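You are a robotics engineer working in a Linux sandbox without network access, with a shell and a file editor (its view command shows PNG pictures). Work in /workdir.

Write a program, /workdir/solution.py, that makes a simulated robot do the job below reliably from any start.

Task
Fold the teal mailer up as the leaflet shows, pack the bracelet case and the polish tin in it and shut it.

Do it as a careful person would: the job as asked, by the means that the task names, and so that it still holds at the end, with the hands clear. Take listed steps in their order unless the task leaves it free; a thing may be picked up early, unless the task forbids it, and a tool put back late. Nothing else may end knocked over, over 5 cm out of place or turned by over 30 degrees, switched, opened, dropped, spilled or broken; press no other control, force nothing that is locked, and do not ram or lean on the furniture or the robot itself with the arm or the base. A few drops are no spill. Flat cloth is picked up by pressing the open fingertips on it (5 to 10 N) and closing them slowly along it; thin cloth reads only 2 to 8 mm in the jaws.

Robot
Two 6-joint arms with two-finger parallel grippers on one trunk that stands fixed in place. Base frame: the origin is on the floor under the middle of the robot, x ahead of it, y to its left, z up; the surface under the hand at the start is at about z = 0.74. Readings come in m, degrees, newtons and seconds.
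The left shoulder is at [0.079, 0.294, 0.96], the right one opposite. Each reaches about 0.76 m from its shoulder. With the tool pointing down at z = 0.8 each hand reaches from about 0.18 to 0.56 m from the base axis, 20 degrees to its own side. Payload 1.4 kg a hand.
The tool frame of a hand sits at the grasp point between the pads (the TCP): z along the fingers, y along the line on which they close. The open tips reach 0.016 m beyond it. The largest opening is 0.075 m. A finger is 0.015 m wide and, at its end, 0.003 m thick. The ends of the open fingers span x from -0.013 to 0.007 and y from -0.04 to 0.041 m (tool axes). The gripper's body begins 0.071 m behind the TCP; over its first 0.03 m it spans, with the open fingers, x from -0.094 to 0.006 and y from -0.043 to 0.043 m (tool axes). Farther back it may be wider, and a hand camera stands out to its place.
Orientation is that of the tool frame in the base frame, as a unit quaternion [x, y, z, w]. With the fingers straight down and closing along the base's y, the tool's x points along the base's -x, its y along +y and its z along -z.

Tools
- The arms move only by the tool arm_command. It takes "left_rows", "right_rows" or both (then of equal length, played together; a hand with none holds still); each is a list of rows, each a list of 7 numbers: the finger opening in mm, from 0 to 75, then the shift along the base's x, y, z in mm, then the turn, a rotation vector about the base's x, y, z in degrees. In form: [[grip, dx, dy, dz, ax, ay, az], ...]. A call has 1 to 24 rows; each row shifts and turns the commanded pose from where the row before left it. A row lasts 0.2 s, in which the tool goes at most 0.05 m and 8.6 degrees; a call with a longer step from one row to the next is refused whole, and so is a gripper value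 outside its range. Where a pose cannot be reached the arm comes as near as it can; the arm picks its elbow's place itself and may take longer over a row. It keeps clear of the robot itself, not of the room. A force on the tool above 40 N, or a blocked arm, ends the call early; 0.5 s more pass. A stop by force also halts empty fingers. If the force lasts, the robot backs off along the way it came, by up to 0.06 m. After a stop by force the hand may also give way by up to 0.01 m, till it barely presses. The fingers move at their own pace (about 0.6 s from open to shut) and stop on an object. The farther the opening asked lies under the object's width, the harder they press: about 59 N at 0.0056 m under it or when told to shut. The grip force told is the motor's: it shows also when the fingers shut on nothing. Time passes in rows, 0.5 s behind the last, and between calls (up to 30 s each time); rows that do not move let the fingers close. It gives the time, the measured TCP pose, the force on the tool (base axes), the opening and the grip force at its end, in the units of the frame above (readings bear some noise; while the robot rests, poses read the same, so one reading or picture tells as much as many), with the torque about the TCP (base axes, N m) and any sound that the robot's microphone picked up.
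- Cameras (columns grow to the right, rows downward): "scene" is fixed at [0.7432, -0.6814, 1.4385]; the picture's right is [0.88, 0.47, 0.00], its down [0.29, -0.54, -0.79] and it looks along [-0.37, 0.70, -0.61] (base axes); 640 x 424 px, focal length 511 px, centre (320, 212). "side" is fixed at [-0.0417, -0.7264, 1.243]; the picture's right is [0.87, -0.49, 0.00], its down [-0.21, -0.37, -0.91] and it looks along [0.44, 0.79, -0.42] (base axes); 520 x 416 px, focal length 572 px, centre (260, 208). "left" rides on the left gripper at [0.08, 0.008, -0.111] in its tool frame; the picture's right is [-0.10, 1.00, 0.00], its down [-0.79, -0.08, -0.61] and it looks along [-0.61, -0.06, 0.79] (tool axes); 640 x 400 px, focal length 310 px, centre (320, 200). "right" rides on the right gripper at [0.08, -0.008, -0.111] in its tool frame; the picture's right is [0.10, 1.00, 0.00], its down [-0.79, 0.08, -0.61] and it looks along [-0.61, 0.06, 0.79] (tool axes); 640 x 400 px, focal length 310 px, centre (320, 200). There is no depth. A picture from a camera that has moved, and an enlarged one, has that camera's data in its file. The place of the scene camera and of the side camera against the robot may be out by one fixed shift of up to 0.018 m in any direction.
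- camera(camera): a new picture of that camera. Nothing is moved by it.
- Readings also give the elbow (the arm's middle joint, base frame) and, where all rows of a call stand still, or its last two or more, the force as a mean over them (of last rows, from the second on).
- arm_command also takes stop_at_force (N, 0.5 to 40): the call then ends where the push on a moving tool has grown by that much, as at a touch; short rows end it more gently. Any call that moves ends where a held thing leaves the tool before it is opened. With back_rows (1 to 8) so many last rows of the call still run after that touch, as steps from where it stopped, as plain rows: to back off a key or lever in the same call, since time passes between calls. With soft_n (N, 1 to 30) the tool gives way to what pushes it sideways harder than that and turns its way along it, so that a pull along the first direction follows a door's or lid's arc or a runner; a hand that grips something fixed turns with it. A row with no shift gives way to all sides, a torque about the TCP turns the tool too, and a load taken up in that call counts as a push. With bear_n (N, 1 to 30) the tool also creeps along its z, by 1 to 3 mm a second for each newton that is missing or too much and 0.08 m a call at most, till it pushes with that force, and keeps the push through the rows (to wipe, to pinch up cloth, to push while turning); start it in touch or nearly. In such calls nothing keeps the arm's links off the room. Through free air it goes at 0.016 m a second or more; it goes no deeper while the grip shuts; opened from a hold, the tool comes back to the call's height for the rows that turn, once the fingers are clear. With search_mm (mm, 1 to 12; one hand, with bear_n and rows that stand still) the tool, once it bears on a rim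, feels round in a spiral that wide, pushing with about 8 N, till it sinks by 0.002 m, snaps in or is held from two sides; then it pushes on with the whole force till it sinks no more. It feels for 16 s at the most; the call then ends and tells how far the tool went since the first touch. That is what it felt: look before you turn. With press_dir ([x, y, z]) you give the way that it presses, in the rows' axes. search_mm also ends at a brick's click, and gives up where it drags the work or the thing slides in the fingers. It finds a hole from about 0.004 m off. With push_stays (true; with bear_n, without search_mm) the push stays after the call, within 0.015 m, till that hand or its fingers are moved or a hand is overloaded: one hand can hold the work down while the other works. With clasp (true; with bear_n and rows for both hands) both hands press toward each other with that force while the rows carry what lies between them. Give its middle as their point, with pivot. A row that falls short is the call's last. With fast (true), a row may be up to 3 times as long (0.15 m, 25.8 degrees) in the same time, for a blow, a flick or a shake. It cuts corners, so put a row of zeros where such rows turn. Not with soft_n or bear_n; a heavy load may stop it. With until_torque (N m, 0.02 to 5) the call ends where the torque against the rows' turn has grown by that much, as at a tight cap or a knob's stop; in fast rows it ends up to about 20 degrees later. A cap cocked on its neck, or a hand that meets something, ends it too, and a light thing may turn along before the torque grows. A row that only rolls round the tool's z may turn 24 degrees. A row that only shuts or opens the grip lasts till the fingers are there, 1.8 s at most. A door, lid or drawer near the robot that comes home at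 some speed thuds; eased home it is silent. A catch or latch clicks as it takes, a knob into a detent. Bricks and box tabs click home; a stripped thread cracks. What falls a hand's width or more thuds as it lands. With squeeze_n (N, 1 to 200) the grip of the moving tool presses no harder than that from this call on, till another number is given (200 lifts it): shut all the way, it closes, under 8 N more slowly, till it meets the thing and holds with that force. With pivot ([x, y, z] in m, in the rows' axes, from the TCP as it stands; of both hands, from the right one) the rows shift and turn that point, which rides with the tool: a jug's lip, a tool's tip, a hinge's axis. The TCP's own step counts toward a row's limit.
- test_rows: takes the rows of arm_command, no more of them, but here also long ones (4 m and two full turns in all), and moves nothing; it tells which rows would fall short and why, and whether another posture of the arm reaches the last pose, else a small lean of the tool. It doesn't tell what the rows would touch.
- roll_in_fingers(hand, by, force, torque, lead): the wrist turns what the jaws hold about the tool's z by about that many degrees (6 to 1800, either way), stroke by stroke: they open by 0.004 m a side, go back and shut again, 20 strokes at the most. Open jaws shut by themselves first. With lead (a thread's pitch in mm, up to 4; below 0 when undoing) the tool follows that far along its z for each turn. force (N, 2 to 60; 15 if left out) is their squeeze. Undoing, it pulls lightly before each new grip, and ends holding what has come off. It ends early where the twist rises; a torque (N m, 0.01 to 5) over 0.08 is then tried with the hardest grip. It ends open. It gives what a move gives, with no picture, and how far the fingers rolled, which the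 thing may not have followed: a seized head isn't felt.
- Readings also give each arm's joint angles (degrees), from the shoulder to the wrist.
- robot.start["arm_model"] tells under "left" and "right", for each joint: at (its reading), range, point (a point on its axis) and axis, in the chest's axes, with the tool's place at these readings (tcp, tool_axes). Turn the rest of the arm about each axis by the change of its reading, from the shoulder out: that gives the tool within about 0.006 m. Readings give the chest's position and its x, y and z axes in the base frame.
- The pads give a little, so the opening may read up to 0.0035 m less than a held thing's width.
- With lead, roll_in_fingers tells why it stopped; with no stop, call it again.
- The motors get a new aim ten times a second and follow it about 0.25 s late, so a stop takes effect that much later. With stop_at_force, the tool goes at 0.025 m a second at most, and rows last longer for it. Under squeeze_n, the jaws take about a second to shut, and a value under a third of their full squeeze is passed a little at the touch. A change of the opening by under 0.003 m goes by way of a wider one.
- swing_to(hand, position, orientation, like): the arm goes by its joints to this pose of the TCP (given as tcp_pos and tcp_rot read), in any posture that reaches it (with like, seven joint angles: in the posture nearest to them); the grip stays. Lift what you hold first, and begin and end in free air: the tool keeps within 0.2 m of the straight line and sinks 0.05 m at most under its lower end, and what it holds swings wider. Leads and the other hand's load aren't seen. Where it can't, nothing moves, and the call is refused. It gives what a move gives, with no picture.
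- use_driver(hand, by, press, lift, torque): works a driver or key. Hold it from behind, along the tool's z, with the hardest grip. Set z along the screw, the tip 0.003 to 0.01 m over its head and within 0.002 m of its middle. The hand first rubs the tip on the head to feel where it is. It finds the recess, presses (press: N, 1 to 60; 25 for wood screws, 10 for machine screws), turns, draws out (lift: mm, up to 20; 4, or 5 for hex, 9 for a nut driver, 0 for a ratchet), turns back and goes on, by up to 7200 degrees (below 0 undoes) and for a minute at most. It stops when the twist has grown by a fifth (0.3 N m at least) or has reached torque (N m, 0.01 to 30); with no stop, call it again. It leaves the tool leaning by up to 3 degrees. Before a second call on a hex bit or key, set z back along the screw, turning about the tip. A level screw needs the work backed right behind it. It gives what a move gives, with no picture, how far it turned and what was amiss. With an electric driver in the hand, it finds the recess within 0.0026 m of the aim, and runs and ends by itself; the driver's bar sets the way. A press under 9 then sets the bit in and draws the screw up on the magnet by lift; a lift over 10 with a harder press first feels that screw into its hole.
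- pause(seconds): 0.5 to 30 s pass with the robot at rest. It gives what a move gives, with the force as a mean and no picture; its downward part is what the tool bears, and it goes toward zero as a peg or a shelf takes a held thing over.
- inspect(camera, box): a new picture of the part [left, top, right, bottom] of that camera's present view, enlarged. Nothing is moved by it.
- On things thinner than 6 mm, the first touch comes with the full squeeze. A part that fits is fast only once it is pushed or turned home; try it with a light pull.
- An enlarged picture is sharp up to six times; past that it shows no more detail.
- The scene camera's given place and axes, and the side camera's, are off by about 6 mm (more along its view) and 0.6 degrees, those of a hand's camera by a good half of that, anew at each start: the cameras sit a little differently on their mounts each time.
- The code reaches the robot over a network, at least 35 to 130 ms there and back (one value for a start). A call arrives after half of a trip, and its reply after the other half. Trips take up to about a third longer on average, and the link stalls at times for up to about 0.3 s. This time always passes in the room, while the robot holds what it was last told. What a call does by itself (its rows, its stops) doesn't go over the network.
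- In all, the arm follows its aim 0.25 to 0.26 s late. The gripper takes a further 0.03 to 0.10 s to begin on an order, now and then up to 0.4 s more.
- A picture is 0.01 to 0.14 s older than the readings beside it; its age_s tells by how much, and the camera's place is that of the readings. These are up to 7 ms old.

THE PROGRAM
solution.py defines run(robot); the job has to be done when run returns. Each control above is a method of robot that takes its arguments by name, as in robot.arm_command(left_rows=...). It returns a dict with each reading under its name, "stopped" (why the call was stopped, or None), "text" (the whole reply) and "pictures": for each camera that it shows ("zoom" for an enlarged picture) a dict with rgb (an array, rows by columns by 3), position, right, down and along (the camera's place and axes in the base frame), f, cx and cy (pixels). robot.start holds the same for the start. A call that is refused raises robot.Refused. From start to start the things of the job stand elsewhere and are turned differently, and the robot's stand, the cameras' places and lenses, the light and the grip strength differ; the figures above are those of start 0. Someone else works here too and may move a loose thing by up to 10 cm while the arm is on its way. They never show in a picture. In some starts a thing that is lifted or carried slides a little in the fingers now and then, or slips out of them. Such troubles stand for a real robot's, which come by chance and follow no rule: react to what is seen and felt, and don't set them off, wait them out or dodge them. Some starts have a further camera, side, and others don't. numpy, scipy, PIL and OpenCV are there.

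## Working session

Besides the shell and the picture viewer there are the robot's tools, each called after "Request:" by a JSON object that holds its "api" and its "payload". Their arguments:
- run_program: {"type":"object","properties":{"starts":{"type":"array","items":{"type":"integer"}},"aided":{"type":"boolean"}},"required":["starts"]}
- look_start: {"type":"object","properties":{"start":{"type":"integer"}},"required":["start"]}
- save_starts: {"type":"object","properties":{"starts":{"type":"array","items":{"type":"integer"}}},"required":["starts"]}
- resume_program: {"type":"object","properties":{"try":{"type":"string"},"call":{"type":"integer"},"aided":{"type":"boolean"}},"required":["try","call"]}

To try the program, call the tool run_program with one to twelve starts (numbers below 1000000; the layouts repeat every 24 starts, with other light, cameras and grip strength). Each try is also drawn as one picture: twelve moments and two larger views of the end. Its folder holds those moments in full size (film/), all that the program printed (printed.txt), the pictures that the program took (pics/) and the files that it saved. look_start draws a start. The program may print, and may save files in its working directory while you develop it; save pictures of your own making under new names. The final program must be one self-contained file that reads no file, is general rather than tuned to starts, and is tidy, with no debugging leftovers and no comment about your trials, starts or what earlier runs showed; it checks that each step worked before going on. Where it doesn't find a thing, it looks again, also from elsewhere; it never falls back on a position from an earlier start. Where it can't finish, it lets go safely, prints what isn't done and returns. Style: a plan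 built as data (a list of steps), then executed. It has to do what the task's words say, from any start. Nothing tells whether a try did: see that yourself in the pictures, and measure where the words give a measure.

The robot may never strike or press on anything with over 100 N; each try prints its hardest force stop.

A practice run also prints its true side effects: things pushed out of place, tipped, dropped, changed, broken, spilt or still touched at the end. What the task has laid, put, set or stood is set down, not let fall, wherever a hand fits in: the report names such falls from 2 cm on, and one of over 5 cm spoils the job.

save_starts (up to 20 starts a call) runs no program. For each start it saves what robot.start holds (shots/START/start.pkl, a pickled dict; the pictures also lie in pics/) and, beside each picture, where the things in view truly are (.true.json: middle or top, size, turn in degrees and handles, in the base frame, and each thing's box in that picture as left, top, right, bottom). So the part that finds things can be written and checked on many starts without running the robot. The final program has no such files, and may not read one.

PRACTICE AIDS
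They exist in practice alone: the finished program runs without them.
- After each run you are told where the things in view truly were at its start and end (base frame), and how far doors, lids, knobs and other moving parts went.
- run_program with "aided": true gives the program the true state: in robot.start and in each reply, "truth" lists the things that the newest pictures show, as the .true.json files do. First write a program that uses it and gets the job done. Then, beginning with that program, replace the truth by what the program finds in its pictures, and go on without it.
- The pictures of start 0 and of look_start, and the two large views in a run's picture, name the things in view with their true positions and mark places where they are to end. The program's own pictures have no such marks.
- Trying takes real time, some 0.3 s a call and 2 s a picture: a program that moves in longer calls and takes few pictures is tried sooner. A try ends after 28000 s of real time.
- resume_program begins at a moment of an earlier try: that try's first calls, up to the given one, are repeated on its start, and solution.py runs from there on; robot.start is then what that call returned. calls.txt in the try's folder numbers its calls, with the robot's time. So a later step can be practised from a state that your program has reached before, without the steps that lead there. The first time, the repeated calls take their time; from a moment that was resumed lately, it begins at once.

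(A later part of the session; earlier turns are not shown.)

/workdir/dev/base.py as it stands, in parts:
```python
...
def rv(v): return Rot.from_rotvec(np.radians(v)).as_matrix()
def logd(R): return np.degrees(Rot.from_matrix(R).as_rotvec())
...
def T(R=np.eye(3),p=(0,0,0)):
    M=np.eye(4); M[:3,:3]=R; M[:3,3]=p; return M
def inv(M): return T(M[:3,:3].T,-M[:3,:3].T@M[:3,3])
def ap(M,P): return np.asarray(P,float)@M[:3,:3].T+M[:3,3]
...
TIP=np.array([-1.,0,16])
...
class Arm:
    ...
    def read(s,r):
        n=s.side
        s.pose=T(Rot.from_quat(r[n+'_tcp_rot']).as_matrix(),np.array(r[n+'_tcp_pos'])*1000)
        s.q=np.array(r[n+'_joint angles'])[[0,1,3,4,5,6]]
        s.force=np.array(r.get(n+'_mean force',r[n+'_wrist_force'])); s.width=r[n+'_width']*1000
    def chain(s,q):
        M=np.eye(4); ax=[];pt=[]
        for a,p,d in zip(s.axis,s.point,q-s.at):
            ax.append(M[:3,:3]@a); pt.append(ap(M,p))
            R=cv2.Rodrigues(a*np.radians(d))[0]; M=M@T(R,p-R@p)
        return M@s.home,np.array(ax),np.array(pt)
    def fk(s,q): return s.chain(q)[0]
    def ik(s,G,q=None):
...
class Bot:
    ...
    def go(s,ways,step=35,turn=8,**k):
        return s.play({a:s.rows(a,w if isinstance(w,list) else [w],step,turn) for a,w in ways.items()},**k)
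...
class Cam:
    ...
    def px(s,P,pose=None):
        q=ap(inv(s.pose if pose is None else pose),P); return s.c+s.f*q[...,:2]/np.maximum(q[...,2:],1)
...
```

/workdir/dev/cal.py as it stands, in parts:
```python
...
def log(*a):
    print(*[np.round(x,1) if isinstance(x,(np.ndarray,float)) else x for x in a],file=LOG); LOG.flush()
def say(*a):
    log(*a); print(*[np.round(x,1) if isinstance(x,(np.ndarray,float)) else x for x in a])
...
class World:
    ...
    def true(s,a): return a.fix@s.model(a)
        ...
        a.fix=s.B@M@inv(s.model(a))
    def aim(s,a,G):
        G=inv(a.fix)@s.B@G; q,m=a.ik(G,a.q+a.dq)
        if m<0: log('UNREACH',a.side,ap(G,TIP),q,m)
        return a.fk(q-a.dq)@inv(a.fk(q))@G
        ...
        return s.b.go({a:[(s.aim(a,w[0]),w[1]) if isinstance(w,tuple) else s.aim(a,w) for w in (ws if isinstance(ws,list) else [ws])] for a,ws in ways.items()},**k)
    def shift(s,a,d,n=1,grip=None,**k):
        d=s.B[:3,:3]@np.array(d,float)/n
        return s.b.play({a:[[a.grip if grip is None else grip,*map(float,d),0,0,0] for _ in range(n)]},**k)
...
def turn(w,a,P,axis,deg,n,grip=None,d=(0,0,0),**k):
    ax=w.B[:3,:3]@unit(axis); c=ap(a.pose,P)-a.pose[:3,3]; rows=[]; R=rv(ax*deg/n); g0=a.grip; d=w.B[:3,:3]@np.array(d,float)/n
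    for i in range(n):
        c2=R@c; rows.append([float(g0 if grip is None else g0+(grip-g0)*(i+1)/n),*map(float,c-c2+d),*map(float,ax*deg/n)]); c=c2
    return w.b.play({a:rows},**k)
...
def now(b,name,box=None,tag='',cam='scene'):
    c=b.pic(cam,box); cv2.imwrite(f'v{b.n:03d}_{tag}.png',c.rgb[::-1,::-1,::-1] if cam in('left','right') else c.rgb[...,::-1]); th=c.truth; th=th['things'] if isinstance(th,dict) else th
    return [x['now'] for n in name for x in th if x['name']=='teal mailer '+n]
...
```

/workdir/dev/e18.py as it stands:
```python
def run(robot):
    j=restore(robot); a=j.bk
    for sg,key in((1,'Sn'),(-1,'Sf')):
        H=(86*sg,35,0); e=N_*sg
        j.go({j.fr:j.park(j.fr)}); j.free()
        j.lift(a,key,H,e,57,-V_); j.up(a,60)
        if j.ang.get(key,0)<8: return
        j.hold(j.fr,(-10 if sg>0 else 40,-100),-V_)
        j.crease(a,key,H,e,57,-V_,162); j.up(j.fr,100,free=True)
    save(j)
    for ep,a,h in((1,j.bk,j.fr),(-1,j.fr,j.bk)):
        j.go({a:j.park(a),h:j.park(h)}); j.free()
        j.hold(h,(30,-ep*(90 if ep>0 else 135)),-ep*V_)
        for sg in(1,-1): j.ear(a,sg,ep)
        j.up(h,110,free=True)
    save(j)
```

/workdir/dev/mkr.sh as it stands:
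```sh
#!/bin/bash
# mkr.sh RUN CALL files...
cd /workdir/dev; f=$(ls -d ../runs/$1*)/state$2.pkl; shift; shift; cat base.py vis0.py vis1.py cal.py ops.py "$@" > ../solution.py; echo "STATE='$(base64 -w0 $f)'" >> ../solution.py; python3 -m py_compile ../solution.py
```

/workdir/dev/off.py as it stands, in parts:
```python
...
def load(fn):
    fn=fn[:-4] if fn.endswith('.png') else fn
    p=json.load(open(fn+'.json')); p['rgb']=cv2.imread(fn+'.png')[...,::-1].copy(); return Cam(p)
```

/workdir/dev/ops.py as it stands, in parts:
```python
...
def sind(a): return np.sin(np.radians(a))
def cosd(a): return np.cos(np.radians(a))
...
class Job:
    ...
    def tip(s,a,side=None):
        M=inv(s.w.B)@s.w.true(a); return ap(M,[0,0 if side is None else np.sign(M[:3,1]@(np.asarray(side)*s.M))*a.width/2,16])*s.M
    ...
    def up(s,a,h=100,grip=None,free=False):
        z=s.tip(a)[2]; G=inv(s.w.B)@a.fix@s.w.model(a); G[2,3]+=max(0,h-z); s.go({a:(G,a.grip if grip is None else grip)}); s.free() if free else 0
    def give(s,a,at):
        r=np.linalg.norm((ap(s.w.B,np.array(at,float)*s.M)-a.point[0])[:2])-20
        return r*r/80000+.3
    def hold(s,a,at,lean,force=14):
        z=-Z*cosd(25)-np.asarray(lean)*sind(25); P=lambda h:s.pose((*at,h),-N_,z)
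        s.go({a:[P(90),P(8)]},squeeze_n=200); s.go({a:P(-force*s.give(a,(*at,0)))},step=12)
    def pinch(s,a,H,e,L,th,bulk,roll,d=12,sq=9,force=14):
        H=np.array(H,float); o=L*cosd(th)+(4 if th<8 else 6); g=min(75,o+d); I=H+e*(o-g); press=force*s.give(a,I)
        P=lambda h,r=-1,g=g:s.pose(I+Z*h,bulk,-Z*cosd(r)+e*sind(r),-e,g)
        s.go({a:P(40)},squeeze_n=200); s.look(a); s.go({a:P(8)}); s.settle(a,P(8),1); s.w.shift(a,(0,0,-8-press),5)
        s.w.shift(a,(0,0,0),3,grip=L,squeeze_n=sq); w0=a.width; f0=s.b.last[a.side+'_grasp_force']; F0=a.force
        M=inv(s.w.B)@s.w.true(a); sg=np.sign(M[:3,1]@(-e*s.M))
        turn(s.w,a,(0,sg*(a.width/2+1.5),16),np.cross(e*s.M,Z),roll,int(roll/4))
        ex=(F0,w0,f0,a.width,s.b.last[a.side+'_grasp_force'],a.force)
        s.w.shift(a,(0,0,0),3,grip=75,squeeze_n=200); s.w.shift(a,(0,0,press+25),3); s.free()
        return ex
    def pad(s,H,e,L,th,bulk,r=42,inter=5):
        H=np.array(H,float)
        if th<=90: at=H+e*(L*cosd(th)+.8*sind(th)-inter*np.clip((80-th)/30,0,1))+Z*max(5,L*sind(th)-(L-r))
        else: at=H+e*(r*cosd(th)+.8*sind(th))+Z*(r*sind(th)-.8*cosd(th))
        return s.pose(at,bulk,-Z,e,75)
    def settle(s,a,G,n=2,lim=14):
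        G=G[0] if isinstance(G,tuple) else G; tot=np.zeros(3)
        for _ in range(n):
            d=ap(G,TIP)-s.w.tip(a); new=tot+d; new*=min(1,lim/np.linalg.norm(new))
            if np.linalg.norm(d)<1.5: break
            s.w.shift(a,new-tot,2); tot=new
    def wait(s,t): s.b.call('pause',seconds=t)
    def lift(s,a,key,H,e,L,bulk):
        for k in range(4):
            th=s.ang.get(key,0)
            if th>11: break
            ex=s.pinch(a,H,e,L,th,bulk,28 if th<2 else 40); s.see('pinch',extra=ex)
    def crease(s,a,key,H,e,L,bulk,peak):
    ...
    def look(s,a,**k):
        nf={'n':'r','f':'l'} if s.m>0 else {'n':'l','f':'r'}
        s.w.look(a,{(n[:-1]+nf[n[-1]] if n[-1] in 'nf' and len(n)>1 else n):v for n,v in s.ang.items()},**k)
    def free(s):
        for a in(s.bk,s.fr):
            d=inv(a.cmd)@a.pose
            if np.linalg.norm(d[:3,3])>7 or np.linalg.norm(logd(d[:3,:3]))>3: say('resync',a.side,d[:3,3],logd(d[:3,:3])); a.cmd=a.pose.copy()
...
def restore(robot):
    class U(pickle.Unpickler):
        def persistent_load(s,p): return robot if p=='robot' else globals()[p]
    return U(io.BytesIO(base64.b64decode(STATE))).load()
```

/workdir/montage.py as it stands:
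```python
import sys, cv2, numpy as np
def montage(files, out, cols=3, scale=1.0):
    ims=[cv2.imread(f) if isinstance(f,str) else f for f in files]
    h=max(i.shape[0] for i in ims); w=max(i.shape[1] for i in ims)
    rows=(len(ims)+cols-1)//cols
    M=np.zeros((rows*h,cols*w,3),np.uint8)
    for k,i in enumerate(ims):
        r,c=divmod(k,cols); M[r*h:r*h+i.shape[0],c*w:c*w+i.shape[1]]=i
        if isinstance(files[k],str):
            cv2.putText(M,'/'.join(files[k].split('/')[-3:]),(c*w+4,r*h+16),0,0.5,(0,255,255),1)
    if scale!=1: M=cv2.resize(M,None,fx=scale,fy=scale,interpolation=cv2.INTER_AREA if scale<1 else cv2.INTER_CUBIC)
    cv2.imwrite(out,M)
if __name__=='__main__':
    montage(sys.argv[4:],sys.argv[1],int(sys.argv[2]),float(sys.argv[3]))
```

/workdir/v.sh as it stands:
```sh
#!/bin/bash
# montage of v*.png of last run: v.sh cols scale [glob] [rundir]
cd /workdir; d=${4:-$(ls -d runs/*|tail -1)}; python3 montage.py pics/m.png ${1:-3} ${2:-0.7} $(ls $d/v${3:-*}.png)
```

```bash
cd /workdir/dev; cat off.py; cat > a7.py <<'E'
exec(open('base.py').read())
import pickle,sys
st=pickle.load(open('../shots/22/start.pkl','rb')); A={n:Arm(n,st) for n in('left','right')}
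np.set_printoptions(precision=1,suppress=True,linewidth=200)
for l in open(sys.argv[1]):
    n,side,cmd,pose,q,F,tq=eval(l); a=A[side]; cmd,pose,q,F,tq=map(np.array,(cmd,pose,q,F,tq))
    if side!='right' or not(18<=n<=24 or 72<=n<=88): continue
    G=a.fk(q)@inv(pose)@cmd; qc,_=a.ik(G,q); M,ax,pt=a.chain(q)
    tau=(np.cross(ax,(M[:3,3]-pt)/1000)@F)+ax@tq
    print(n,'d',ap(pose,TIP)-ap(cmd,TIP),logd(pose[:3,:3]@cmd[:3,:3].T),'F',F,'dq',q-qc,'tau',tau)
E
python3 a7.py ../runs/031_start22/data.txt
```

```text
import json,pickle,glob,sys
np.set_printoptions(precision=1,suppress=True,linewidth=200)
def load(fn):
    fn=fn[:-4] if fn.endswith('.png') else fn
    p=json.load(open(fn+'.json')); p['rgb']=cv2.imread(fn+'.png')[...,::-1].copy(); return Cam(p)
18 d [ 1.3 -0.6  2.1] [ 0.3  0.  -0.5] F [ 2.1  2.2 -0.4] dq [-0.4 -0.4  0.   0.2 -0.2  0.1] tau [-0.1 -0.4 -1.2 -0.7  0.1 -0.1]
19 d [ 1.  -0.9  2.6] [ 0.1  0.  -0.3] F [-0.3 -1.1  1. ] dq [-0.3 -0.5 -0.   0.4 -0.1 -0. ] tau [-0.2 -0.1  0.3  0.3  0.1  0. ]
20 d [ 1.7 -1.  25.7] [-0.1 -0.3 -0.3] F [-4.3 -3.2 21.3] dq [-0.2 -4.5 -0.5  4.9  0.3  0.1] tau [ 0.4 -4.9 -0.8  1.9  0.2  0.2]
21 d [ 1.5 -1.3 25.7] [-0.5 -0.2 -0.3] F [-3.5 -2.5 19.4] dq [-0.1 -4.2 -0.9  5.4  0.4  0.2] tau [ 0.3 -4.6 -1.   1.5  0.2  0.2]
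22 d [ 4.4 -1.7 24. ] [-1.1 -1.1 -0.5] F [-1.2 -1.1 11.3] dq [-0.1 -3.3 -0.8  3.7  1.3  0.9] tau [ 0.1 -3.2 -0.7  1.3  0.   0.3]
23 d [-2.1 -1.4 28.6] [-0.7  0.6 -0.9] F [ 0.3  0.6 13.5] dq [-0.1 -3.6 -0.5  4.8 -0.2  0.8] tau [ 0.1 -4.3 -1.8  1.  -0.1  0.2]
24 d [-1.9 -3.2 -2. ] [-0.3  0.7 -0.2] F [ 0.8  1.3 -1. ] dq [-0.3  0.3  0.4  0.  -0.2 -0.2] tau [ 0.1  0.  -0.4 -0.4 -0.  -0. ]
72 d [ 3.  -1.7  6.9] [ 0.3 -0.3 -0.1] F [2.8 2.4 0.5] dq [-0.4 -0.6 -0.5  0.8 -0.1 -0.3] tau [ 0.4 -0.8 -1.2 -0.8 -0.1 -0.1]
73 d [ 3.1 -2.6  4.6] [ 0.1 -0.3 -0. ] F [0.5 0.5 0.8] dq [-0.4 -0.4 -0.3  0.4  0.  -0.4] tau [ 0.1 -0.5 -0.4 -0.1  0.  -0. ]
74 d [ 2.9 -2.1 43.7] [-0.1 -0.3 -0. ] F [-1.7 -0.4 14. ] dq [-0.3 -4.7 -1.1  5.6  0.3 -0.3] tau [ 0.3 -5.4 -1.9  1.3  0.2  0. ]
75 d [ 1.2 -3.3 43.5] [-0.6  0.  -0.3] F [-2.7 -1.3 14.7] dq [-0.2 -4.5 -1.3  6.2  0.5  0. ] tau [ 0.1 -5.5 -1.7  1.6  0.2  0.1]
76 d [ 8.9 -0.2 42.6] [-2.1 -3.  -0.4] F [-3.9  1.1 17.6] dq [ 0.6 -5.  -1.1  4.9  3.6 -0.6] tau [ 1.3 -6.9 -3.2 -0.2  0.6 -0.2]
77 d [16.8  0.5 47.5] [-1.9 -5.  -0.7] F [-5.7 -0.8 18.4] dq [ 0.4 -5.1 -1.2  3.2  4.6 -1. ] tau [ 1.  -6.8 -2.5  0.2  0.8 -0.3]
78 d [ 2.7 -1.9  0.6] [-0.4 -0.6  0.1] F [ 2.9  2.6 -2. ] dq [-0.2  0.1  0.1 -0.5  0.5 -0.6] tau [ 0.4  0.2 -0.9 -0.7 -0.3 -0.1]
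80 d [ 0.9 -0.5  3.2] [ 0.1 -0.2  0.1] F [-7.8 -3.7  0.5] dq [-0.1 -0.5  0.2  0.   0.  -0.2] tau [ 0.1  1.1  2.2  2.  -0.1  0.4]
82 d [1.2 0.7 3.7] [ 0.3 -0.2  0.2] F [ 8.9  5.5 -1.3] dq [-0.  -0.4 -0.1  0.2 -0.1 -0.3] tau [ 0.4 -1.4 -2.8 -2.5 -0.1 -0.4]
83 d [ 0.6 -0.3  1.8] [ 0.1 -0.   0.2] F [ 6.1  4.1 -1.9] dq [-0.1 -0.2  0.   0.1 -0.1 -0.3] tau [ 0.4 -0.5 -1.7 -1.8 -0.1 -0.2]
84 d [ 1.2  0.3 41.7] [ 0.1 -0.   0.2] F [-6.3 -2.5 13.3] dq [-0.1 -4.2 -1.4  5.5 -0.1 -0.3] tau [ 0.4 -4.4 -0.5  2.4  0.   0.2]
85 d [ 0.1  0.8 41.8] [-0.   0.1  0.1] F [-3.7 -1.6 13.1] dq [ 0.1 -4.  -1.8  5.9 -0.  -0. ] tau [ 0.2 -4.9 -1.3  1.7  0.1  0.2]
86 d [ 6.9  2.8 40.3] [-1.6 -2.1 -0.4] F [-8.5  0.  17.4] dq [ 0.7 -4.4 -1.8  5.5  2.8  0. ] tau [ 1.9 -6.1 -1.6  0.8  0.4 -0. ]
87 d [13.7  3.5 44.9] [-1.5 -3.8 -0.2] F [-5.7  0.1 17.3] dq [ 0.6 -4.6 -1.8  4.1  3.5 -0.8] tau [ 1.3 -6.5 -2.4  0.3  0.6 -0.2]
88 d [ 4.1 -1.4  0.9] [-0.5 -0.3  0.3] F [ 2.2  2.1 -1.8] dq [-0.3  0.4 -0.7  0.2  0.3 -0.8] tau [ 0.4  0.2 -0.7 -0.6 -0.3 -0.1]
```

```bash
cd /workdir
python3 - <<'E'
p='/workdir/dev/ops.py'; s=open(p).read()
s=s.replace("        turn(s.w,a,(0,sg*(a.width/2+1.5),16),np.cross(e*s.M,Z),roll,int(roll/4))\n","        s.w.shift(a,-8*e*s.M,1); turn(s.w,a,(0,sg*(a.width/2+1.5),16),np.cross(e*s.M,Z),roll,int(roll/4),d=-.5*roll*e*s.M)\n")
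s=s.replace("s.w.shift(a,(0,0,0),3,grip=75,squeeze_n=200); s.w.shift(a,(0,0,press+25),3); s.free()","s.w.shift(a,(8+.5*roll)*e*s.M+Z*(press+4),3,grip=75,squeeze_n=200); s.w.shift(a,(0,0,25),2); s.free()")
open(p,'w').write(s)
E
cat > dev/e19.py <<'E'
def run(robot):
    j=restore(robot); a=j.bk
    for sg,key in((-1,'Sf'),(1,'Sn')):
        H=(86*sg,35,0); e=N_*sg
        j.lift(a,key,H,e,57,-V_); j.up(a,50)
    for sg,key in((1,'Wn'),(-1,'Wf')):
        H=(82.3*sg,200,0); e=N_*sg
        j.lift(a,key,H,e,51.7,-V_); j.up(a,50)
    j.lift(a,'P',(0,243.5,0),V_,49,-N_); j.up(a,50)
E
cd dev; ./mkr.sh 029 14 e19.py
```

```text
(no output)
```

Request:
{"api": "resume_program", "payload": {"try": "029_start22", "call": 14, "aided": true}}

```text
start 22: the program ran to its end; ended at 306 s after 191 calls; force stops 0; side effects: none; picture: runs/032_start22/film.png
truly, at the start (base frame, m): teal mailer middle [0.39, -0.061, 0.741], turned -179.0 degrees; bracelet case middle [0.285, 0.264, 0.748], turned -115.0 degrees; teal mailer inside top [0.39, -0.062, 0.742], turned -179.0 degrees; polish tin middle [0.242, -0.418, 0.748], turned 7.0 degrees; teal mailer right lid wing middle [0.288, -0.248, 0.741], turned to 0.0 degrees (shut 90.0, open 0.0); teal mailer right front ear middle [0.275, 0.03, 0.741], turned to -0.0 degrees (shut 90.0, open 0.0); teal mailer lid middle [0.392, -0.243, 0.741], turned to -0.0 degrees (shut 90.0, open 0.0); teal mailer wall top middle [0.389, 0.063, 0.741], turned to -0.0 degrees (shut 90.0, open 0.0); teal mailer inner wall middle [0.388, 0.094, 0.741], turned to -0.0 degrees (shut 90.0, open 0.0); teal mailer front wall middle [0.389, 0.033, 0.741], turned to -0.0 degrees (shut 90.0, open 0.0); teal mailer back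 wall middle [0.391, -0.154, 0.741], turned to -0.0 degrees (shut 90.0, open 0.0); teal mailer right back ear middle [0.276, -0.153, 0.741], turned to 0.0 degrees (shut 90.0, open 0.0); teal mailer lid flap middle [0.392, -0.329, 0.741], turned to -0.0 degrees (shut 90.0, open 0.0); teal mailer right side middle [0.275, -0.062, 0.741], turned to -0.0 degrees (shut 90.0, open 0.0); teal mailer left lid wing middle [0.495, -0.246, 0.741], turned to 0.0 degrees (shut 90.0, open 0.0); teal mailer left back ear middle [0.505, -0.151, 0.741], turned to 0.0 degrees (shut 90.0, open 0.0)
truly, at the end (base frame, m): teal mailer middle [0.413, -0.009, 0.741], turned -178.0 degrees; bracelet case middle [0.285, 0.264, 0.748], turned -115.0 degrees; teal mailer inside top [0.413, -0.01, 0.742], turned -178.0 degrees; polish tin middle [0.242, -0.418, 0.748], turned 7.0 degrees; teal mailer lid flap middle [0.423, -0.275, 0.75], turned to 20.9 degrees (shut 90.0, open 0.0); teal mailer lid middle [0.42, -0.191, 0.741], turned to 0.0 degrees (shut 90.0, open 0.0); teal mailer right lid wing middle [0.318, -0.199, 0.749], turned to 21.4 degrees (shut 90.0, open 0.0); teal mailer left lid wing middle [0.522, -0.191, 0.749], turned to 22.8 degrees (shut 90.0, open 0.0); teal mailer back wall middle [0.416, -0.102, 0.741], turned to -0.0 degrees (shut 90.0, open 0.0); teal mailer right back ear middle [0.303, -0.105, 0.75], turned to -0.1 degrees (shut 90.0, open 0.0); teal mailer left back ear middle [0.529, -0.096, 0.75], turned to 0.0 degrees (shut 90.0, open 0.0); teal mailer inner wall middle [0.407, 0.146, 0.741], turned to -0.0 degrees (shut 90.0, open 0.0); teal mailer wall top middle [0.408, 0.115, 0.741], turned to 0.0 degrees (shut 90.0, open 0.0); teal mailer right front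 ear middle [0.297, 0.078, 0.75], turned to 0.1 degrees (shut 90.0, open 0.0); teal mailer front wall middle [0.409, 0.084, 0.741], turned to 0.0 degrees (shut 90.0, open 0.0); teal mailer right side middle [0.3, -0.013, 0.75], turned to 17.6 degrees (shut 90.0, open 0.0)
truly, parts that move: teal mailer right lid wing turns from 90 (shut) to 0 (open) degrees: 0 at the start, 0 to 21.6 on the way, 21.4 at the end; teal mailer right front ear turns from 90 (shut) to 0 (open) degrees: -0 at the start, -0 to 0.4 on the way, 0.1 at the end; teal mailer lid turns from 90 (shut) to 0 (open) degrees: -0 at the start, -0.2 to 0.2 on the way, 0 at the end; teal mailer wall top turns from 90 (shut) to 0 (open) degrees: -0 at the start, -0 to 0.2 on the way, 0 at the end; teal mailer inner wall turns from 90 (shut) to 0 (open) degrees: -0 at the start, -0.1 to 0.1 on the way, -0 at the end; teal mailer front wall turns from 90 (shut) to 0 (open) degrees: -0 at the start, -0 to 0.3 on the way, 0 at the end; teal mailer back wall turns from 90 (shut) to 0 (open) degrees: -0 at the start, -0.3 to 0.2 on the way, -0 at the end; teal mailer right back ear turns from 90 (shut) to 0 (open) degrees: 0 at the start, -0.1 to 0.1 on the way, -0.1 at the end
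25 pinch  moved [-2. -1.] 0 tilt 0 [-1.9 -0.8 12.6] 69.0 6.9 55.9 0.0 [-3.5  1.1 16.2]
36 pinch Sf=1.7 moved [-4.  0.] 0 tilt 0 [-4.3 -1.1 13.3] 70.0 8.9 56.7 0.1 [-3.5  2.4 15.1]
47 pinch  moved [-3. -1.] 0 tilt 0 [-3.  -0.9 13.6] 70.6 6.5 56.6 0.0 [-3.4  0.7 15.4]
58 pinch Sf=18.1 moved [ 6. -0.] 1 tilt 0 [ 0.4  1.1 13.6] 72.1 6.9 58.0 1.1 [-2.7 -1.7 16.2]
70 pinch Sn=5.4 moved [ 3. -0.] 0 tilt 0 [-2.8 -1.5 19.1] 64.8 9.5 59.1 0.1 [-3.7 -2.  10.3]
81 pinch Sn=18.9  [-3.4 -1.8 20.7] 67.9 8.3 57.0 0.1 [-5.1 -1.8  6.3]
93 pinch Wn=1.3 moved [0. 1.] -1 tilt 0 [-6.4  1.9 25.7] 65.3 5.7 50.9 0.1 [-2.9  0.3  8.4]
103 pinch Wn=6.0 moved [-1. -1.] 1 tilt 0 [-5.4  2.6 19.8] 62.2 7.1 51.8 0.0 [-3.6  0.7  5.7]
114 pinch Wn=10.1 moved [-5. -1.] 1 tilt 0 [-5.6  2.1 20.7] 62.2 8.4 52.0 0.1 [-2.4  0.3  4.1]
125 pinch Wn=21.6 moved [-7. -1.] 2 tilt 0 [-5.1  3.5 24.3] 62.6 8.1 49.3 0.0 [-4.9 -0.4  3.3]
137 pinch Wf=4.0 moved [-10.   1.] 0 tilt 0 [-6.1 -0.1 13.7] 63.0 5.4 53.3 0.0 [-6.7  0.1 13.4]
148 pinch  moved [-10.   1.] -2 tilt 0 [-2.7  1.3 15.8] 61.2 7.3 51.1 0.0 [-3.5  1.3 12.6]
159 pinch Sn=17.8 moved [-9. -1.] -1 tilt 0 [-3.   0.1 13.9] 63.0 7.3 51.6 0.0 [-3.1  0.6 12.1]
170 pinch Wf=22.8 moved [-7.  0.] 0 tilt 0 [-4.7  0.3 15.4] 62.0 6.9 51.4 0.1 [-3.7  0.3 12.9]
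182 pinch P=2.6 moved [ 1. -4.] 0 tilt 0 [-1.3 -0.4 11.9] 51.9 7.2 48.1 0.0 [-1.4 -2.9  7.4]
193 pinch P=6.5 moved [ 1. -6.] 0 tilt 0 [-0.5 -1.  12.5] 50.8 3.5 47.7 0.0 [ 0.3 -2.5  6.8]
204 pinch P=20.9 moved [  6. -14.] 1 tilt 0 [-0.5 -0.5 12.1] 58.2 5.4 48.7 0.0 [-1.7 -3.8  5.9]
```

```bash
cd /workdir; cat > dev/e20.py <<'E'
def run(robot):
    s=restore(robot); a=s.bk; H=np.array((86,35,0.)); e=N_; L=57; d=12; bulk=-V_
    o=L+4; g=o+d; I=H+e*(o-g); press=14*s.give(a,I)
    P=lambda h,r=-1,g=g:s.pose(I+Z*h,bulk,-Z*cosd(r)+e*sind(r),-e,g)
    s.go({a:P(40)},squeeze_n=200); s.look(a); s.go({a:P(8)}); s.settle(a,P(8),1); s.w.shift(a,(0,0,-8-press),5)
    s.w.shift(a,(0,0,0),3,grip=L,squeeze_n=9)
    M=inv(s.w.B)@s.w.true(a); sg=np.sign(M[:3,1]@(-e*s.M)); c=s.w.cams[a.side]
    for i in range(6):
        for k in(-sg,sg):
            p=c.px([6,k*a.width/2,14],a.K); t=now(s.b,['right side'],[p[0]-28,p[1]-17,p[0]+28,p[1]+18],'z',a.side)
        say(i,t,a.width,s.b.last[a.side+'_grasp_force'],a.force,s.tip(a,e),s.tip(a,-e))
        turn(s.w,a,(0,sg*(a.width/2+1.5),16),np.cross(e*s.M,Z),5,1,d=-2*e*s.M)
E
cd dev; ./mkr.sh 029 14 e20.py
```

```text
(no output)
```

Request:
{"api": "resume_program", "payload": {"try": "029_start22", "call": 14, "aided": true}}

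```text
start 22: the program ran to its end; ended at 35 s after 24 calls; force stops 0; side effects: post mailer is still touched; picture: runs/033_start22/film.png
truly, at the start (base frame, m): teal mailer middle [0.39, -0.061, 0.741], turned -179.0 degrees; bracelet case middle [0.285, 0.264, 0.748], turned -115.0 degrees; teal mailer inside top [0.39, -0.062, 0.742], turned -179.0 degrees; polish tin middle [0.242, -0.418, 0.748], turned 7.0 degrees; teal mailer right lid wing middle [0.288, -0.248, 0.741], turned to 0.0 degrees (shut 90.0, open 0.0); teal mailer right front ear middle [0.275, 0.03, 0.741], turned to -0.0 degrees (shut 90.0, open 0.0); teal mailer lid middle [0.392, -0.243, 0.741], turned to -0.0 degrees (shut 90.0, open 0.0); teal mailer wall top middle [0.389, 0.063, 0.741], turned to -0.0 degrees (shut 90.0, open 0.0); teal mailer inner wall middle [0.388, 0.094, 0.741], turned to -0.0 degrees (shut 90.0, open 0.0); teal mailer front wall middle [0.389, 0.033, 0.741], turned to -0.0 degrees (shut 90.0, open 0.0); teal mailer back wall middle [0.391, -0.154, 0.741], turned to -0.0 degrees (shut 90.0, open 0.0); teal mailer right back ear middle [0.276, -0.153, 0.741], turned to 0.0 degrees (shut 90.0, open 0.0); teal mailer lid flap middle [0.392, -0.329, 0.741], turned to -0.0 degrees (shut 90.0, open 0.0); teal mailer right side middle [0.275, -0.062, 0.741], turned to -0.0 degrees (shut 90.0, open 0.0); teal mailer left lid wing middle [0.495, -0.246, 0.741], turned to 0.0 degrees (shut 90.0, open 0.0); teal mailer left back ear middle [0.505, -0.151, 0.741], turned to 0.0 degrees (shut 90.0, open 0.0)
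truly, at the end (base frame, m): teal mailer middle [0.368, -0.037, 0.741], turned -180.0 degrees; bracelet case middle [0.285, 0.264, 0.748], turned -115.0 degrees; teal mailer inside top [0.368, -0.039, 0.742], turned -180.0 degrees; polish tin middle [0.242, -0.418, 0.748], turned 7.0 degrees; teal mailer right side middle [0.254, -0.038, 0.742], turned to 2.5 degrees (shut 90.0, open 0.0); teal mailer right back ear middle [0.254, -0.129, 0.742], turned to 0.1 degrees (shut 90.0, open 0.0); teal mailer back wall middle [0.368, -0.131, 0.741], turned to 0.1 degrees (shut 90.0, open 0.0); teal mailer right front ear middle [0.254, 0.054, 0.742], turned to 0.0 degrees (shut 90.0, open 0.0); teal mailer right lid wing middle [0.265, -0.224, 0.741], turned to 0.2 degrees (shut 90.0, open 0.0); teal mailer front wall middle [0.368, 0.056, 0.741], turned to 0.1 degrees (shut 90.0, open 0.0); teal mailer lid middle [0.369, -0.22, 0.741], turned to -0.1 degrees (shut 90.0, open 0.0); teal mailer wall top middle [0.368, 0.087, 0.741], turned to 0.1 degrees (shut 90.0, open 0.0); teal mailer left side middle [0.483, -0.037, 0.741], turned to 0.1 degrees (shut 90.0, open 0.0); teal mailer inner wall middle [0.368, 0.117, 0.741], turned to 0.0 degrees (shut 90.0, open 0.0); teal mailer left back ear middle [0.483, -0.129, 0.741], turned to 0.1 degrees (shut 90.0, open 0.0); teal mailer left front ear middle [0.482, 0.055, 0.741], turned to 0.2 degrees (shut 90.0, open 0.0)
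truly, parts that move: teal mailer right lid wing turns from 90 (shut) to 0 (open) degrees: 0 at the start, 0 to 0.2 on the way, 0.2 at the end; teal mailer right front ear turns from 90 (shut) to 0 (open) degrees: -0 at the start, -0 to -0 on the way, 0 at the end; teal mailer lid turns from 90 (shut) to 0 (open) degrees: -0 at the start, -0.2 to -0 on the way, -0.1 at the end; teal mailer wall top turns from 90 (shut) to 0 (open) degrees: -0 at the start, -0 to 0.2 on the way, 0.1 at the end; teal mailer inner wall turns from 90 (shut) to 0 (open) degrees: -0 at the start, -0 to 0.1 on the way, 0 at the end; teal mailer front wall turns from 90 (shut) to 0 (open) degrees: -0 at the start, -0 to 0.3 on the way, 0.1 at the end; teal mailer back wall turns from 90 (shut) to 0 (open) degrees: -0 at the start, -0 to 0.2 on the way, 0.1 at the end; teal mailer right back ear turns from 90 (shut) to 0 (open) degrees: 0 at the start, 0 to 0.1 on the way, 0.1 at the end
0 [0.2] 67.2 8.1 [-2.8 -1.5 19.7] [145.   37.1   0.9] [77.8 37.5  2.3]
1 [5.3] 67.3 6.6 [-6.8 -2.1 18.2] [144.5  37.8   5.9] [77.3 38.3  2.2]
2 [12.2] 66.5 5.6 [-3.1 -1.1 15.9] [143.5  37.8  12.9] [77.8 38.4  2.5]
3 [2.5] 58.7 0.0 [-2.4  1.1 14. ] [136.7  37.9  17.8] [79.9 38.8  3. ]
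4 [2.5] 56.8 0.1 [-1.1 -0.5 13. ] [133.5  38.   22.8] [80.2 39.3  3.1]
5 [2.5] 56.8 0.0 [-1.6  1.3 12.1] [131.7  38.3  27.9] [80.5 39.9  3.3]
```

```bash
cd /workdir; ./v.sh 4 0.55 '*_z'
```

```text
(no output)
```

View /workdir/pics/m.png

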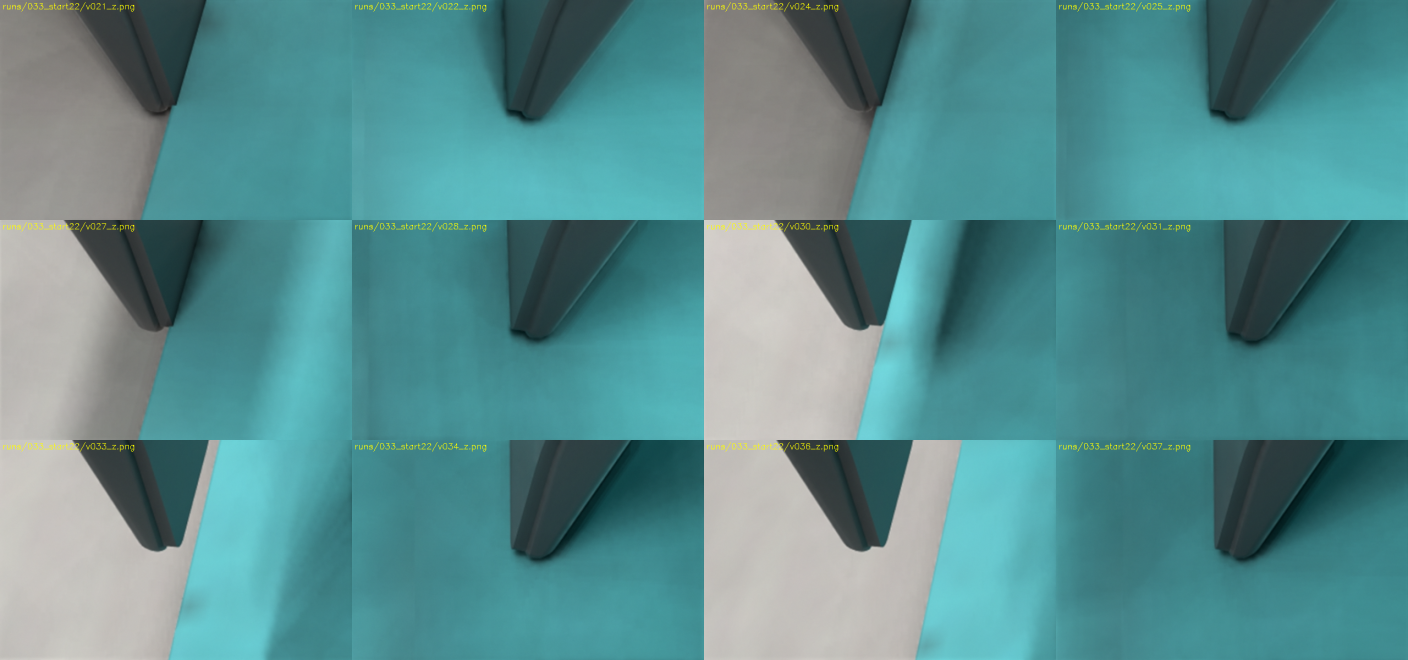

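```bash
cd /workdir; python3 - <<'E'
p='/workdir/dev/cal.py'; s=open(p).read()
a=s.index('    def aim('); b=s.index('    def shift(')
s=s[:a]+'''    def aim(s,a,G,F=None,P=TIP):
        G=inv(a.fix)@s.B@G; q,m=a.ik(G,a.q+a.dq)
        if m<0: log('UNREACH',a.side,ap(G,TIP),q,m)
        if F is not None:
            F=s.B[:3,:3]@np.asarray(F,float); M,ax,pt=a.chain(q); d=(np.cross(ax,ap(M,P)-pt)@F)/1000/np.array([70,70,70,35,10,10.])
            for i in(5,4,3): R=rv(-np.degrees(d[i])*ax[i]); G=T(R,pt[i]-R@pt[i])@G
            G=T(p=-d[:3]@np.cross(ax[:3],pt[3]-pt[:3])-.3*F)@G
        return a.fk(q-a.dq)@inv(a.fk(q))@G
    def go(s,ways,**k):
        return s.b.go({a:[(s.aim(a,w[0],*w[2:]),w[1]) if isinstance(w,tuple) else s.aim(a,w) for w in (ws if isinstance(ws,list) else [ws])] for a,ws in ways.items()},**k)
'''+s[b:]
open(p,'w').write(s)
p='/workdir/dev/ops.py'; s=open(p).read()
a=s.index('    def hold('); b=s.index('    def pad(')
s=s[:a]+'''    def hold(s,a,at,lean,force=14):
        z=-Z*cosd(25)-np.asarray(lean)*sind(25); P=lambda h:s.pose((*at,h),-N_,z)
        s.go({a:[P(90),P(8)]},squeeze_n=200); s.go({a:[P(0),(*P(0),Z*force)]},step=12)
    def pinch(s,a,H,e,L,th,bulk,roll=42,d=13,sq=14,force=20):
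        H=np.array(H,float); o=L*cosd(th)+4; g=min(75,o+d); I=H+e*(o-g)
        def P(h,r,w,grip,F=(0,0,0)):
            G,_=s.pose(I+Z*h,bulk,-Z*cosd(r)+e*sind(r),-e,w); return G,grip,np.array(F)*s.M,ap(inv(G),(I+Z*h)*s.M)
        s.go({a:P(40,-.7,g,g)},squeeze_n=200); s.look(a); s.go({a:P(8,-.7,g,g)})
        err=ap(P(8,-.7,g,g)[0],TIP)-s.w.tip(a); I=I+err*s.M*[1,1,0]
        s.go({a:[P(0,-.7,g,g),P(0,-.7,g,g,Z*force)]},step=15)
        s.w.shift(a,(0,0,0),3,grip=L,squeeze_n=8); w=a.width; ex=[a.force,w,s.b.last[a.side+'_grasp_force']]
        s.go({a:P(0,5,w,L,Z*force+e*2)},turn=3)
        s.go({a:[P(0,r,w,L,Z*force+e*3) for r in np.linspace(5,roll,9)]},squeeze_n=sq)
        ex+=[a.width,s.b.last[a.side+'_grasp_force'],a.force,s.tip(a,-e)-I]
        if a.width>L+2: s.wait(3)
        s.go({a:[P(0,roll,75,75),P(30,roll,75,75)]},squeeze_n=200,step=15); s.free()
        return ex
'''+s[b:]
s=s.replace("ex=s.pinch(a,H,e,L,th,bulk,28 if th<2 else 40)","ex=s.pinch(a,H,e,L,th,bulk)")
open(p,'w').write(s)
E
cd dev; ./mkr.sh 029 14 e19.py
```

```text
(no output)
```

Request:
{"api": "resume_program", "payload": {"try": "029_start22", "call": 14, "aided": true}}

```text
start 22: the program ran to its end; ended at 173 s after 87 calls; force stops 2, the hardest at 40 N; side effects: none; picture: runs/034_start22/film.png
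truly, at the start (base frame, m): teal mailer middle [0.39, -0.061, 0.741], turned -179.0 degrees; bracelet case middle [0.285, 0.264, 0.748], turned -115.0 degrees; teal mailer inside top [0.39, -0.062, 0.742], turned -179.0 degrees; polish tin middle [0.242, -0.418, 0.748], turned 7.0 degrees; teal mailer right lid wing middle [0.288, -0.248, 0.741], turned to 0.0 degrees (shut 90.0, open 0.0); teal mailer right front ear middle [0.275, 0.03, 0.741], turned to -0.0 degrees (shut 90.0, open 0.0); teal mailer lid middle [0.392, -0.243, 0.741], turned to -0.0 degrees (shut 90.0, open 0.0); teal mailer wall top middle [0.389, 0.063, 0.741], turned to -0.0 degrees (shut 90.0, open 0.0); teal mailer inner wall middle [0.388, 0.094, 0.741], turned to -0.0 degrees (shut 90.0, open 0.0); teal mailer front wall middle [0.389, 0.033, 0.741], turned to -0.0 degrees (shut 90.0, open 0.0); teal mailer back wall middle [0.391, -0.154, 0.741], turned to -0.0 degrees (shut 90.0, open 0.0); teal mailer right back ear middle [0.276, -0.153, 0.741], turned to 0.0 degrees (shut 90.0, open 0.0); teal mailer lid flap middle [0.392, -0.329, 0.741], turned to -0.0 degrees (shut 90.0, open 0.0); teal mailer right side middle [0.275, -0.062, 0.741], turned to -0.0 degrees (shut 90.0, open 0.0); teal mailer left lid wing middle [0.495, -0.246, 0.741], turned to 0.0 degrees (shut 90.0, open 0.0); teal mailer left back ear middle [0.505, -0.151, 0.741], turned to 0.0 degrees (shut 90.0, open 0.0)
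truly, at the end (base frame, m): teal mailer middle [0.402, -0.032, 0.741], turned -180.0 degrees; bracelet case middle [0.285, 0.264, 0.748], turned -115.0 degrees; teal mailer inside top [0.402, -0.034, 0.742], turned -180.0 degrees; polish tin middle [0.242, -0.418, 0.748], turned 7.0 degrees; teal mailer lid flap middle [0.404, -0.299, 0.75], turned to 22.0 degrees (shut 90.0, open 0.0); teal mailer lid middle [0.403, -0.215, 0.741], turned to 0.0 degrees (shut 90.0, open 0.0); teal mailer left lid wing middle [0.507, -0.218, 0.746], turned to 12.2 degrees (shut 90.0, open 0.0); teal mailer right lid wing middle [0.3, -0.22, 0.747], turned to 15.1 degrees (shut 90.0, open 0.0); teal mailer back wall middle [0.402, -0.126, 0.741], turned to -0.0 degrees (shut 90.0, open 0.0); teal mailer left back ear middle [0.515, -0.123, 0.751], turned to 0.1 degrees (shut 90.0, open 0.0); teal mailer right back ear middle [0.29, -0.125, 0.751], turned to -0.2 degrees (shut 90.0, open 0.0); teal mailer inner wall middle [0.4, 0.122, 0.741], turned to -0.0 degrees (shut 90.0, open 0.0); teal mailer wall top middle [0.4, 0.092, 0.741], turned to 0.0 degrees (shut 90.0, open 0.0); teal mailer right front ear middle [0.288, 0.058, 0.751], turned to 0.1 degrees (shut 90.0, open 0.0); teal mailer front wall middle [0.401, 0.061, 0.741], turned to 0.0 degrees (shut 90.0, open 0.0); teal mailer left side middle [0.514, -0.031, 0.751], turned to 21.0 degrees (shut 90.0, open 0.0)
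truly, parts that move: teal mailer right lid wing turns from 90 (shut) to 0 (open) degrees: 0 at the start, 0 to 15.1 on the way, 15.1 at the end; teal mailer right front ear turns from 90 (shut) to 0 (open) degrees: -0 at the start, -0 to 0.5 on the way, 0.1 at the end; teal mailer lid turns from 90 (shut) to 0 (open) degrees: -0 at the start, -0.3 to 0.2 on the way, 0 at the end; teal mailer wall top turns from 90 (shut) to 0 (open) degrees: -0 at the start, -0 to 0.2 on the way, 0 at the end; teal mailer inner wall turns from 90 (shut) to 0 (open) degrees: -0 at the start, -0.1 to 0.1 on the way, -0 at the end; teal mailer front wall turns from 90 (shut) to 0 (open) degrees: -0 at the start, -0 to 0.5 on the way, 0 at the end; teal mailer back wall turns from 90 (shut) to 0 (open) degrees: -0 at the start, -0.3 to 0.3 on the way, -0 at the end; teal mailer right back ear turns from 90 (shut) to 0 (open) degrees: 0 at the start, -0.2 to 0.2 on the way, -0.2 at the end
  [21] stopped in row 9 (right hand): the force on the tool passed its limit at 40 N (the readings are from after the stop); the commanded pose is now the measured one
resync right [-2.2  8.3  2.9] [-1.6 -0.7  0.3]
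23 pinch Sf=2.6 moved [-10.  -5.] 0 tilt 0 [-4.2 -1.8 25.6] 70.7 10.1 56.5 0.1 [1.4 1.1 0.4] [-13.4  -4.1   4.7]
  [30] stopped in row 9 (right hand): the force on the tool passed its limit at 40 N (the readings are from after the stop); the commanded pose is now the measured one
resync right [-2.7  6.3  3.7] [-1.2 -1.1  0.6]
32 pinch Sf=21.8 moved [ 0. -2.] 1 tilt 0 [-5.4 -1.5 24.9] 68.5 5.2 55.5 0.1 [-3.2 -2.7  2.7] [-15.6  -6.9   5.5]
42 pinch Sn=4.6 moved [ 2. -0.] 0 tilt 0 [-2.7 -2.7 31.2] 69.4 10.3 56.5 0.1 [ 0.   2.2 17.6] [-0.4  2.6  2.4]
51 pinch Sn=22.7 moved [-4.  1.] 0 tilt 0 [-3.2 -2.7 30.9] 69.6 6.2 55.6 1.3 [-4.   0.7 15.6] [6.3 0.2 2.8]
61 pinch   [-5.   0.7 34.5] 66.6 7.1 50.6 0.1 [-0.6  1.2 14.7] [ 2.  -2.1  2.4]
71 pinch Wn=15.1  [-5.3  0.8 34.2] 61.9 7.2 54.6 0.1 [ 3.6  3.7 14. ] [ 4.3 -0.6  2.7]
81 pinch Wf=12.2 Sn=21.3 moved [-19.  -1.] 0 tilt 0 [-3.9 -0.5 26.4] 64.2 4.9 52.5 0.1 [-6.2 -0.4 19.1] [-18.5  -8.6   0.4]
91 pinch P=1.4 moved [0. 2.] 0 tilt 0 [-3.1  0.4 24.3] 62.7 5.4 47.1 0.1 [-1.4 -1.7 22.5] [-2.4 -7.  -0. ]
100 pinch P=22.0 moved [-1. -2.] -1 tilt 0 [-3.   0.8 25.1] 62.8 5.6 49.4 6.9 [ 2.7 -1.6 20.2] [-0.7 -0.   0.2]
```

```bash
cd /workdir; python3 - <<'E'
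p='/workdir/dev/ops.py'; s=open(p).read()
a=s.index('    def pinch('); b=s.index('    def pad(')
s=s[:a]+'''    def pinch(s,a,H,e,L,th,bulk,roll=36,d=13,sq=11,force=15,bias=-2.5):
        H=np.array(H,float); o=L*cosd(th)+4; g=min(75,o+d); I=H+e*(o-g); roll=roll if th>1.2 else 27
        def P(h,r,w,grip,F=(0,0,0)):
            G,_=s.pose(I+Z*h,bulk,-Z*cosd(r)+e*sind(r),-e,w); return G,grip,np.array(F)*s.M,ap(inv(G),(I+Z*h)*s.M)
        s.go({a:P(40,bias,g,g)},squeeze_n=200); s.look(a); s.go({a:P(8,bias,g,g)})
        err=ap(P(8,bias,g,g)[0],TIP)-s.w.tip(a); I=I+err*s.M*[1,1,0]
        s.go({a:[P(0,bias,g,g),P(0,bias,g,g,Z*force)]},step=15)
        s.w.shift(a,(0,0,0),3,grip=L-1,squeeze_n=sq); w=a.width; ex=[a.force,w,s.b.last[a.side+'_grasp_force']]
        s.go({a:[P(0,r,w,L-1,Z*force+e*4*min(1,(r+3)/6)) for r in np.r_[-1.5,-.5,.5,2,np.arange(4,roll+1,2.5)]]})
        ex+=[a.width,s.b.last[a.side+'_grasp_force'],a.force,s.tip(a,-e)-I]
        if a.width>L+1: s.wait(3)
        s.go({a:[P(0,roll,75,75),P(30,roll,75,75)]},squeeze_n=200,step=15); s.free()
        return ex
'''+s[b:]
s=s.replace("for k in range(4):\n            th=s.ang","for k in range(6):\n            th=s.ang")
open(p,'w').write(s)
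E
cd dev; ./mkr.sh 029 14 e18.py
```

```text
(no output)
```

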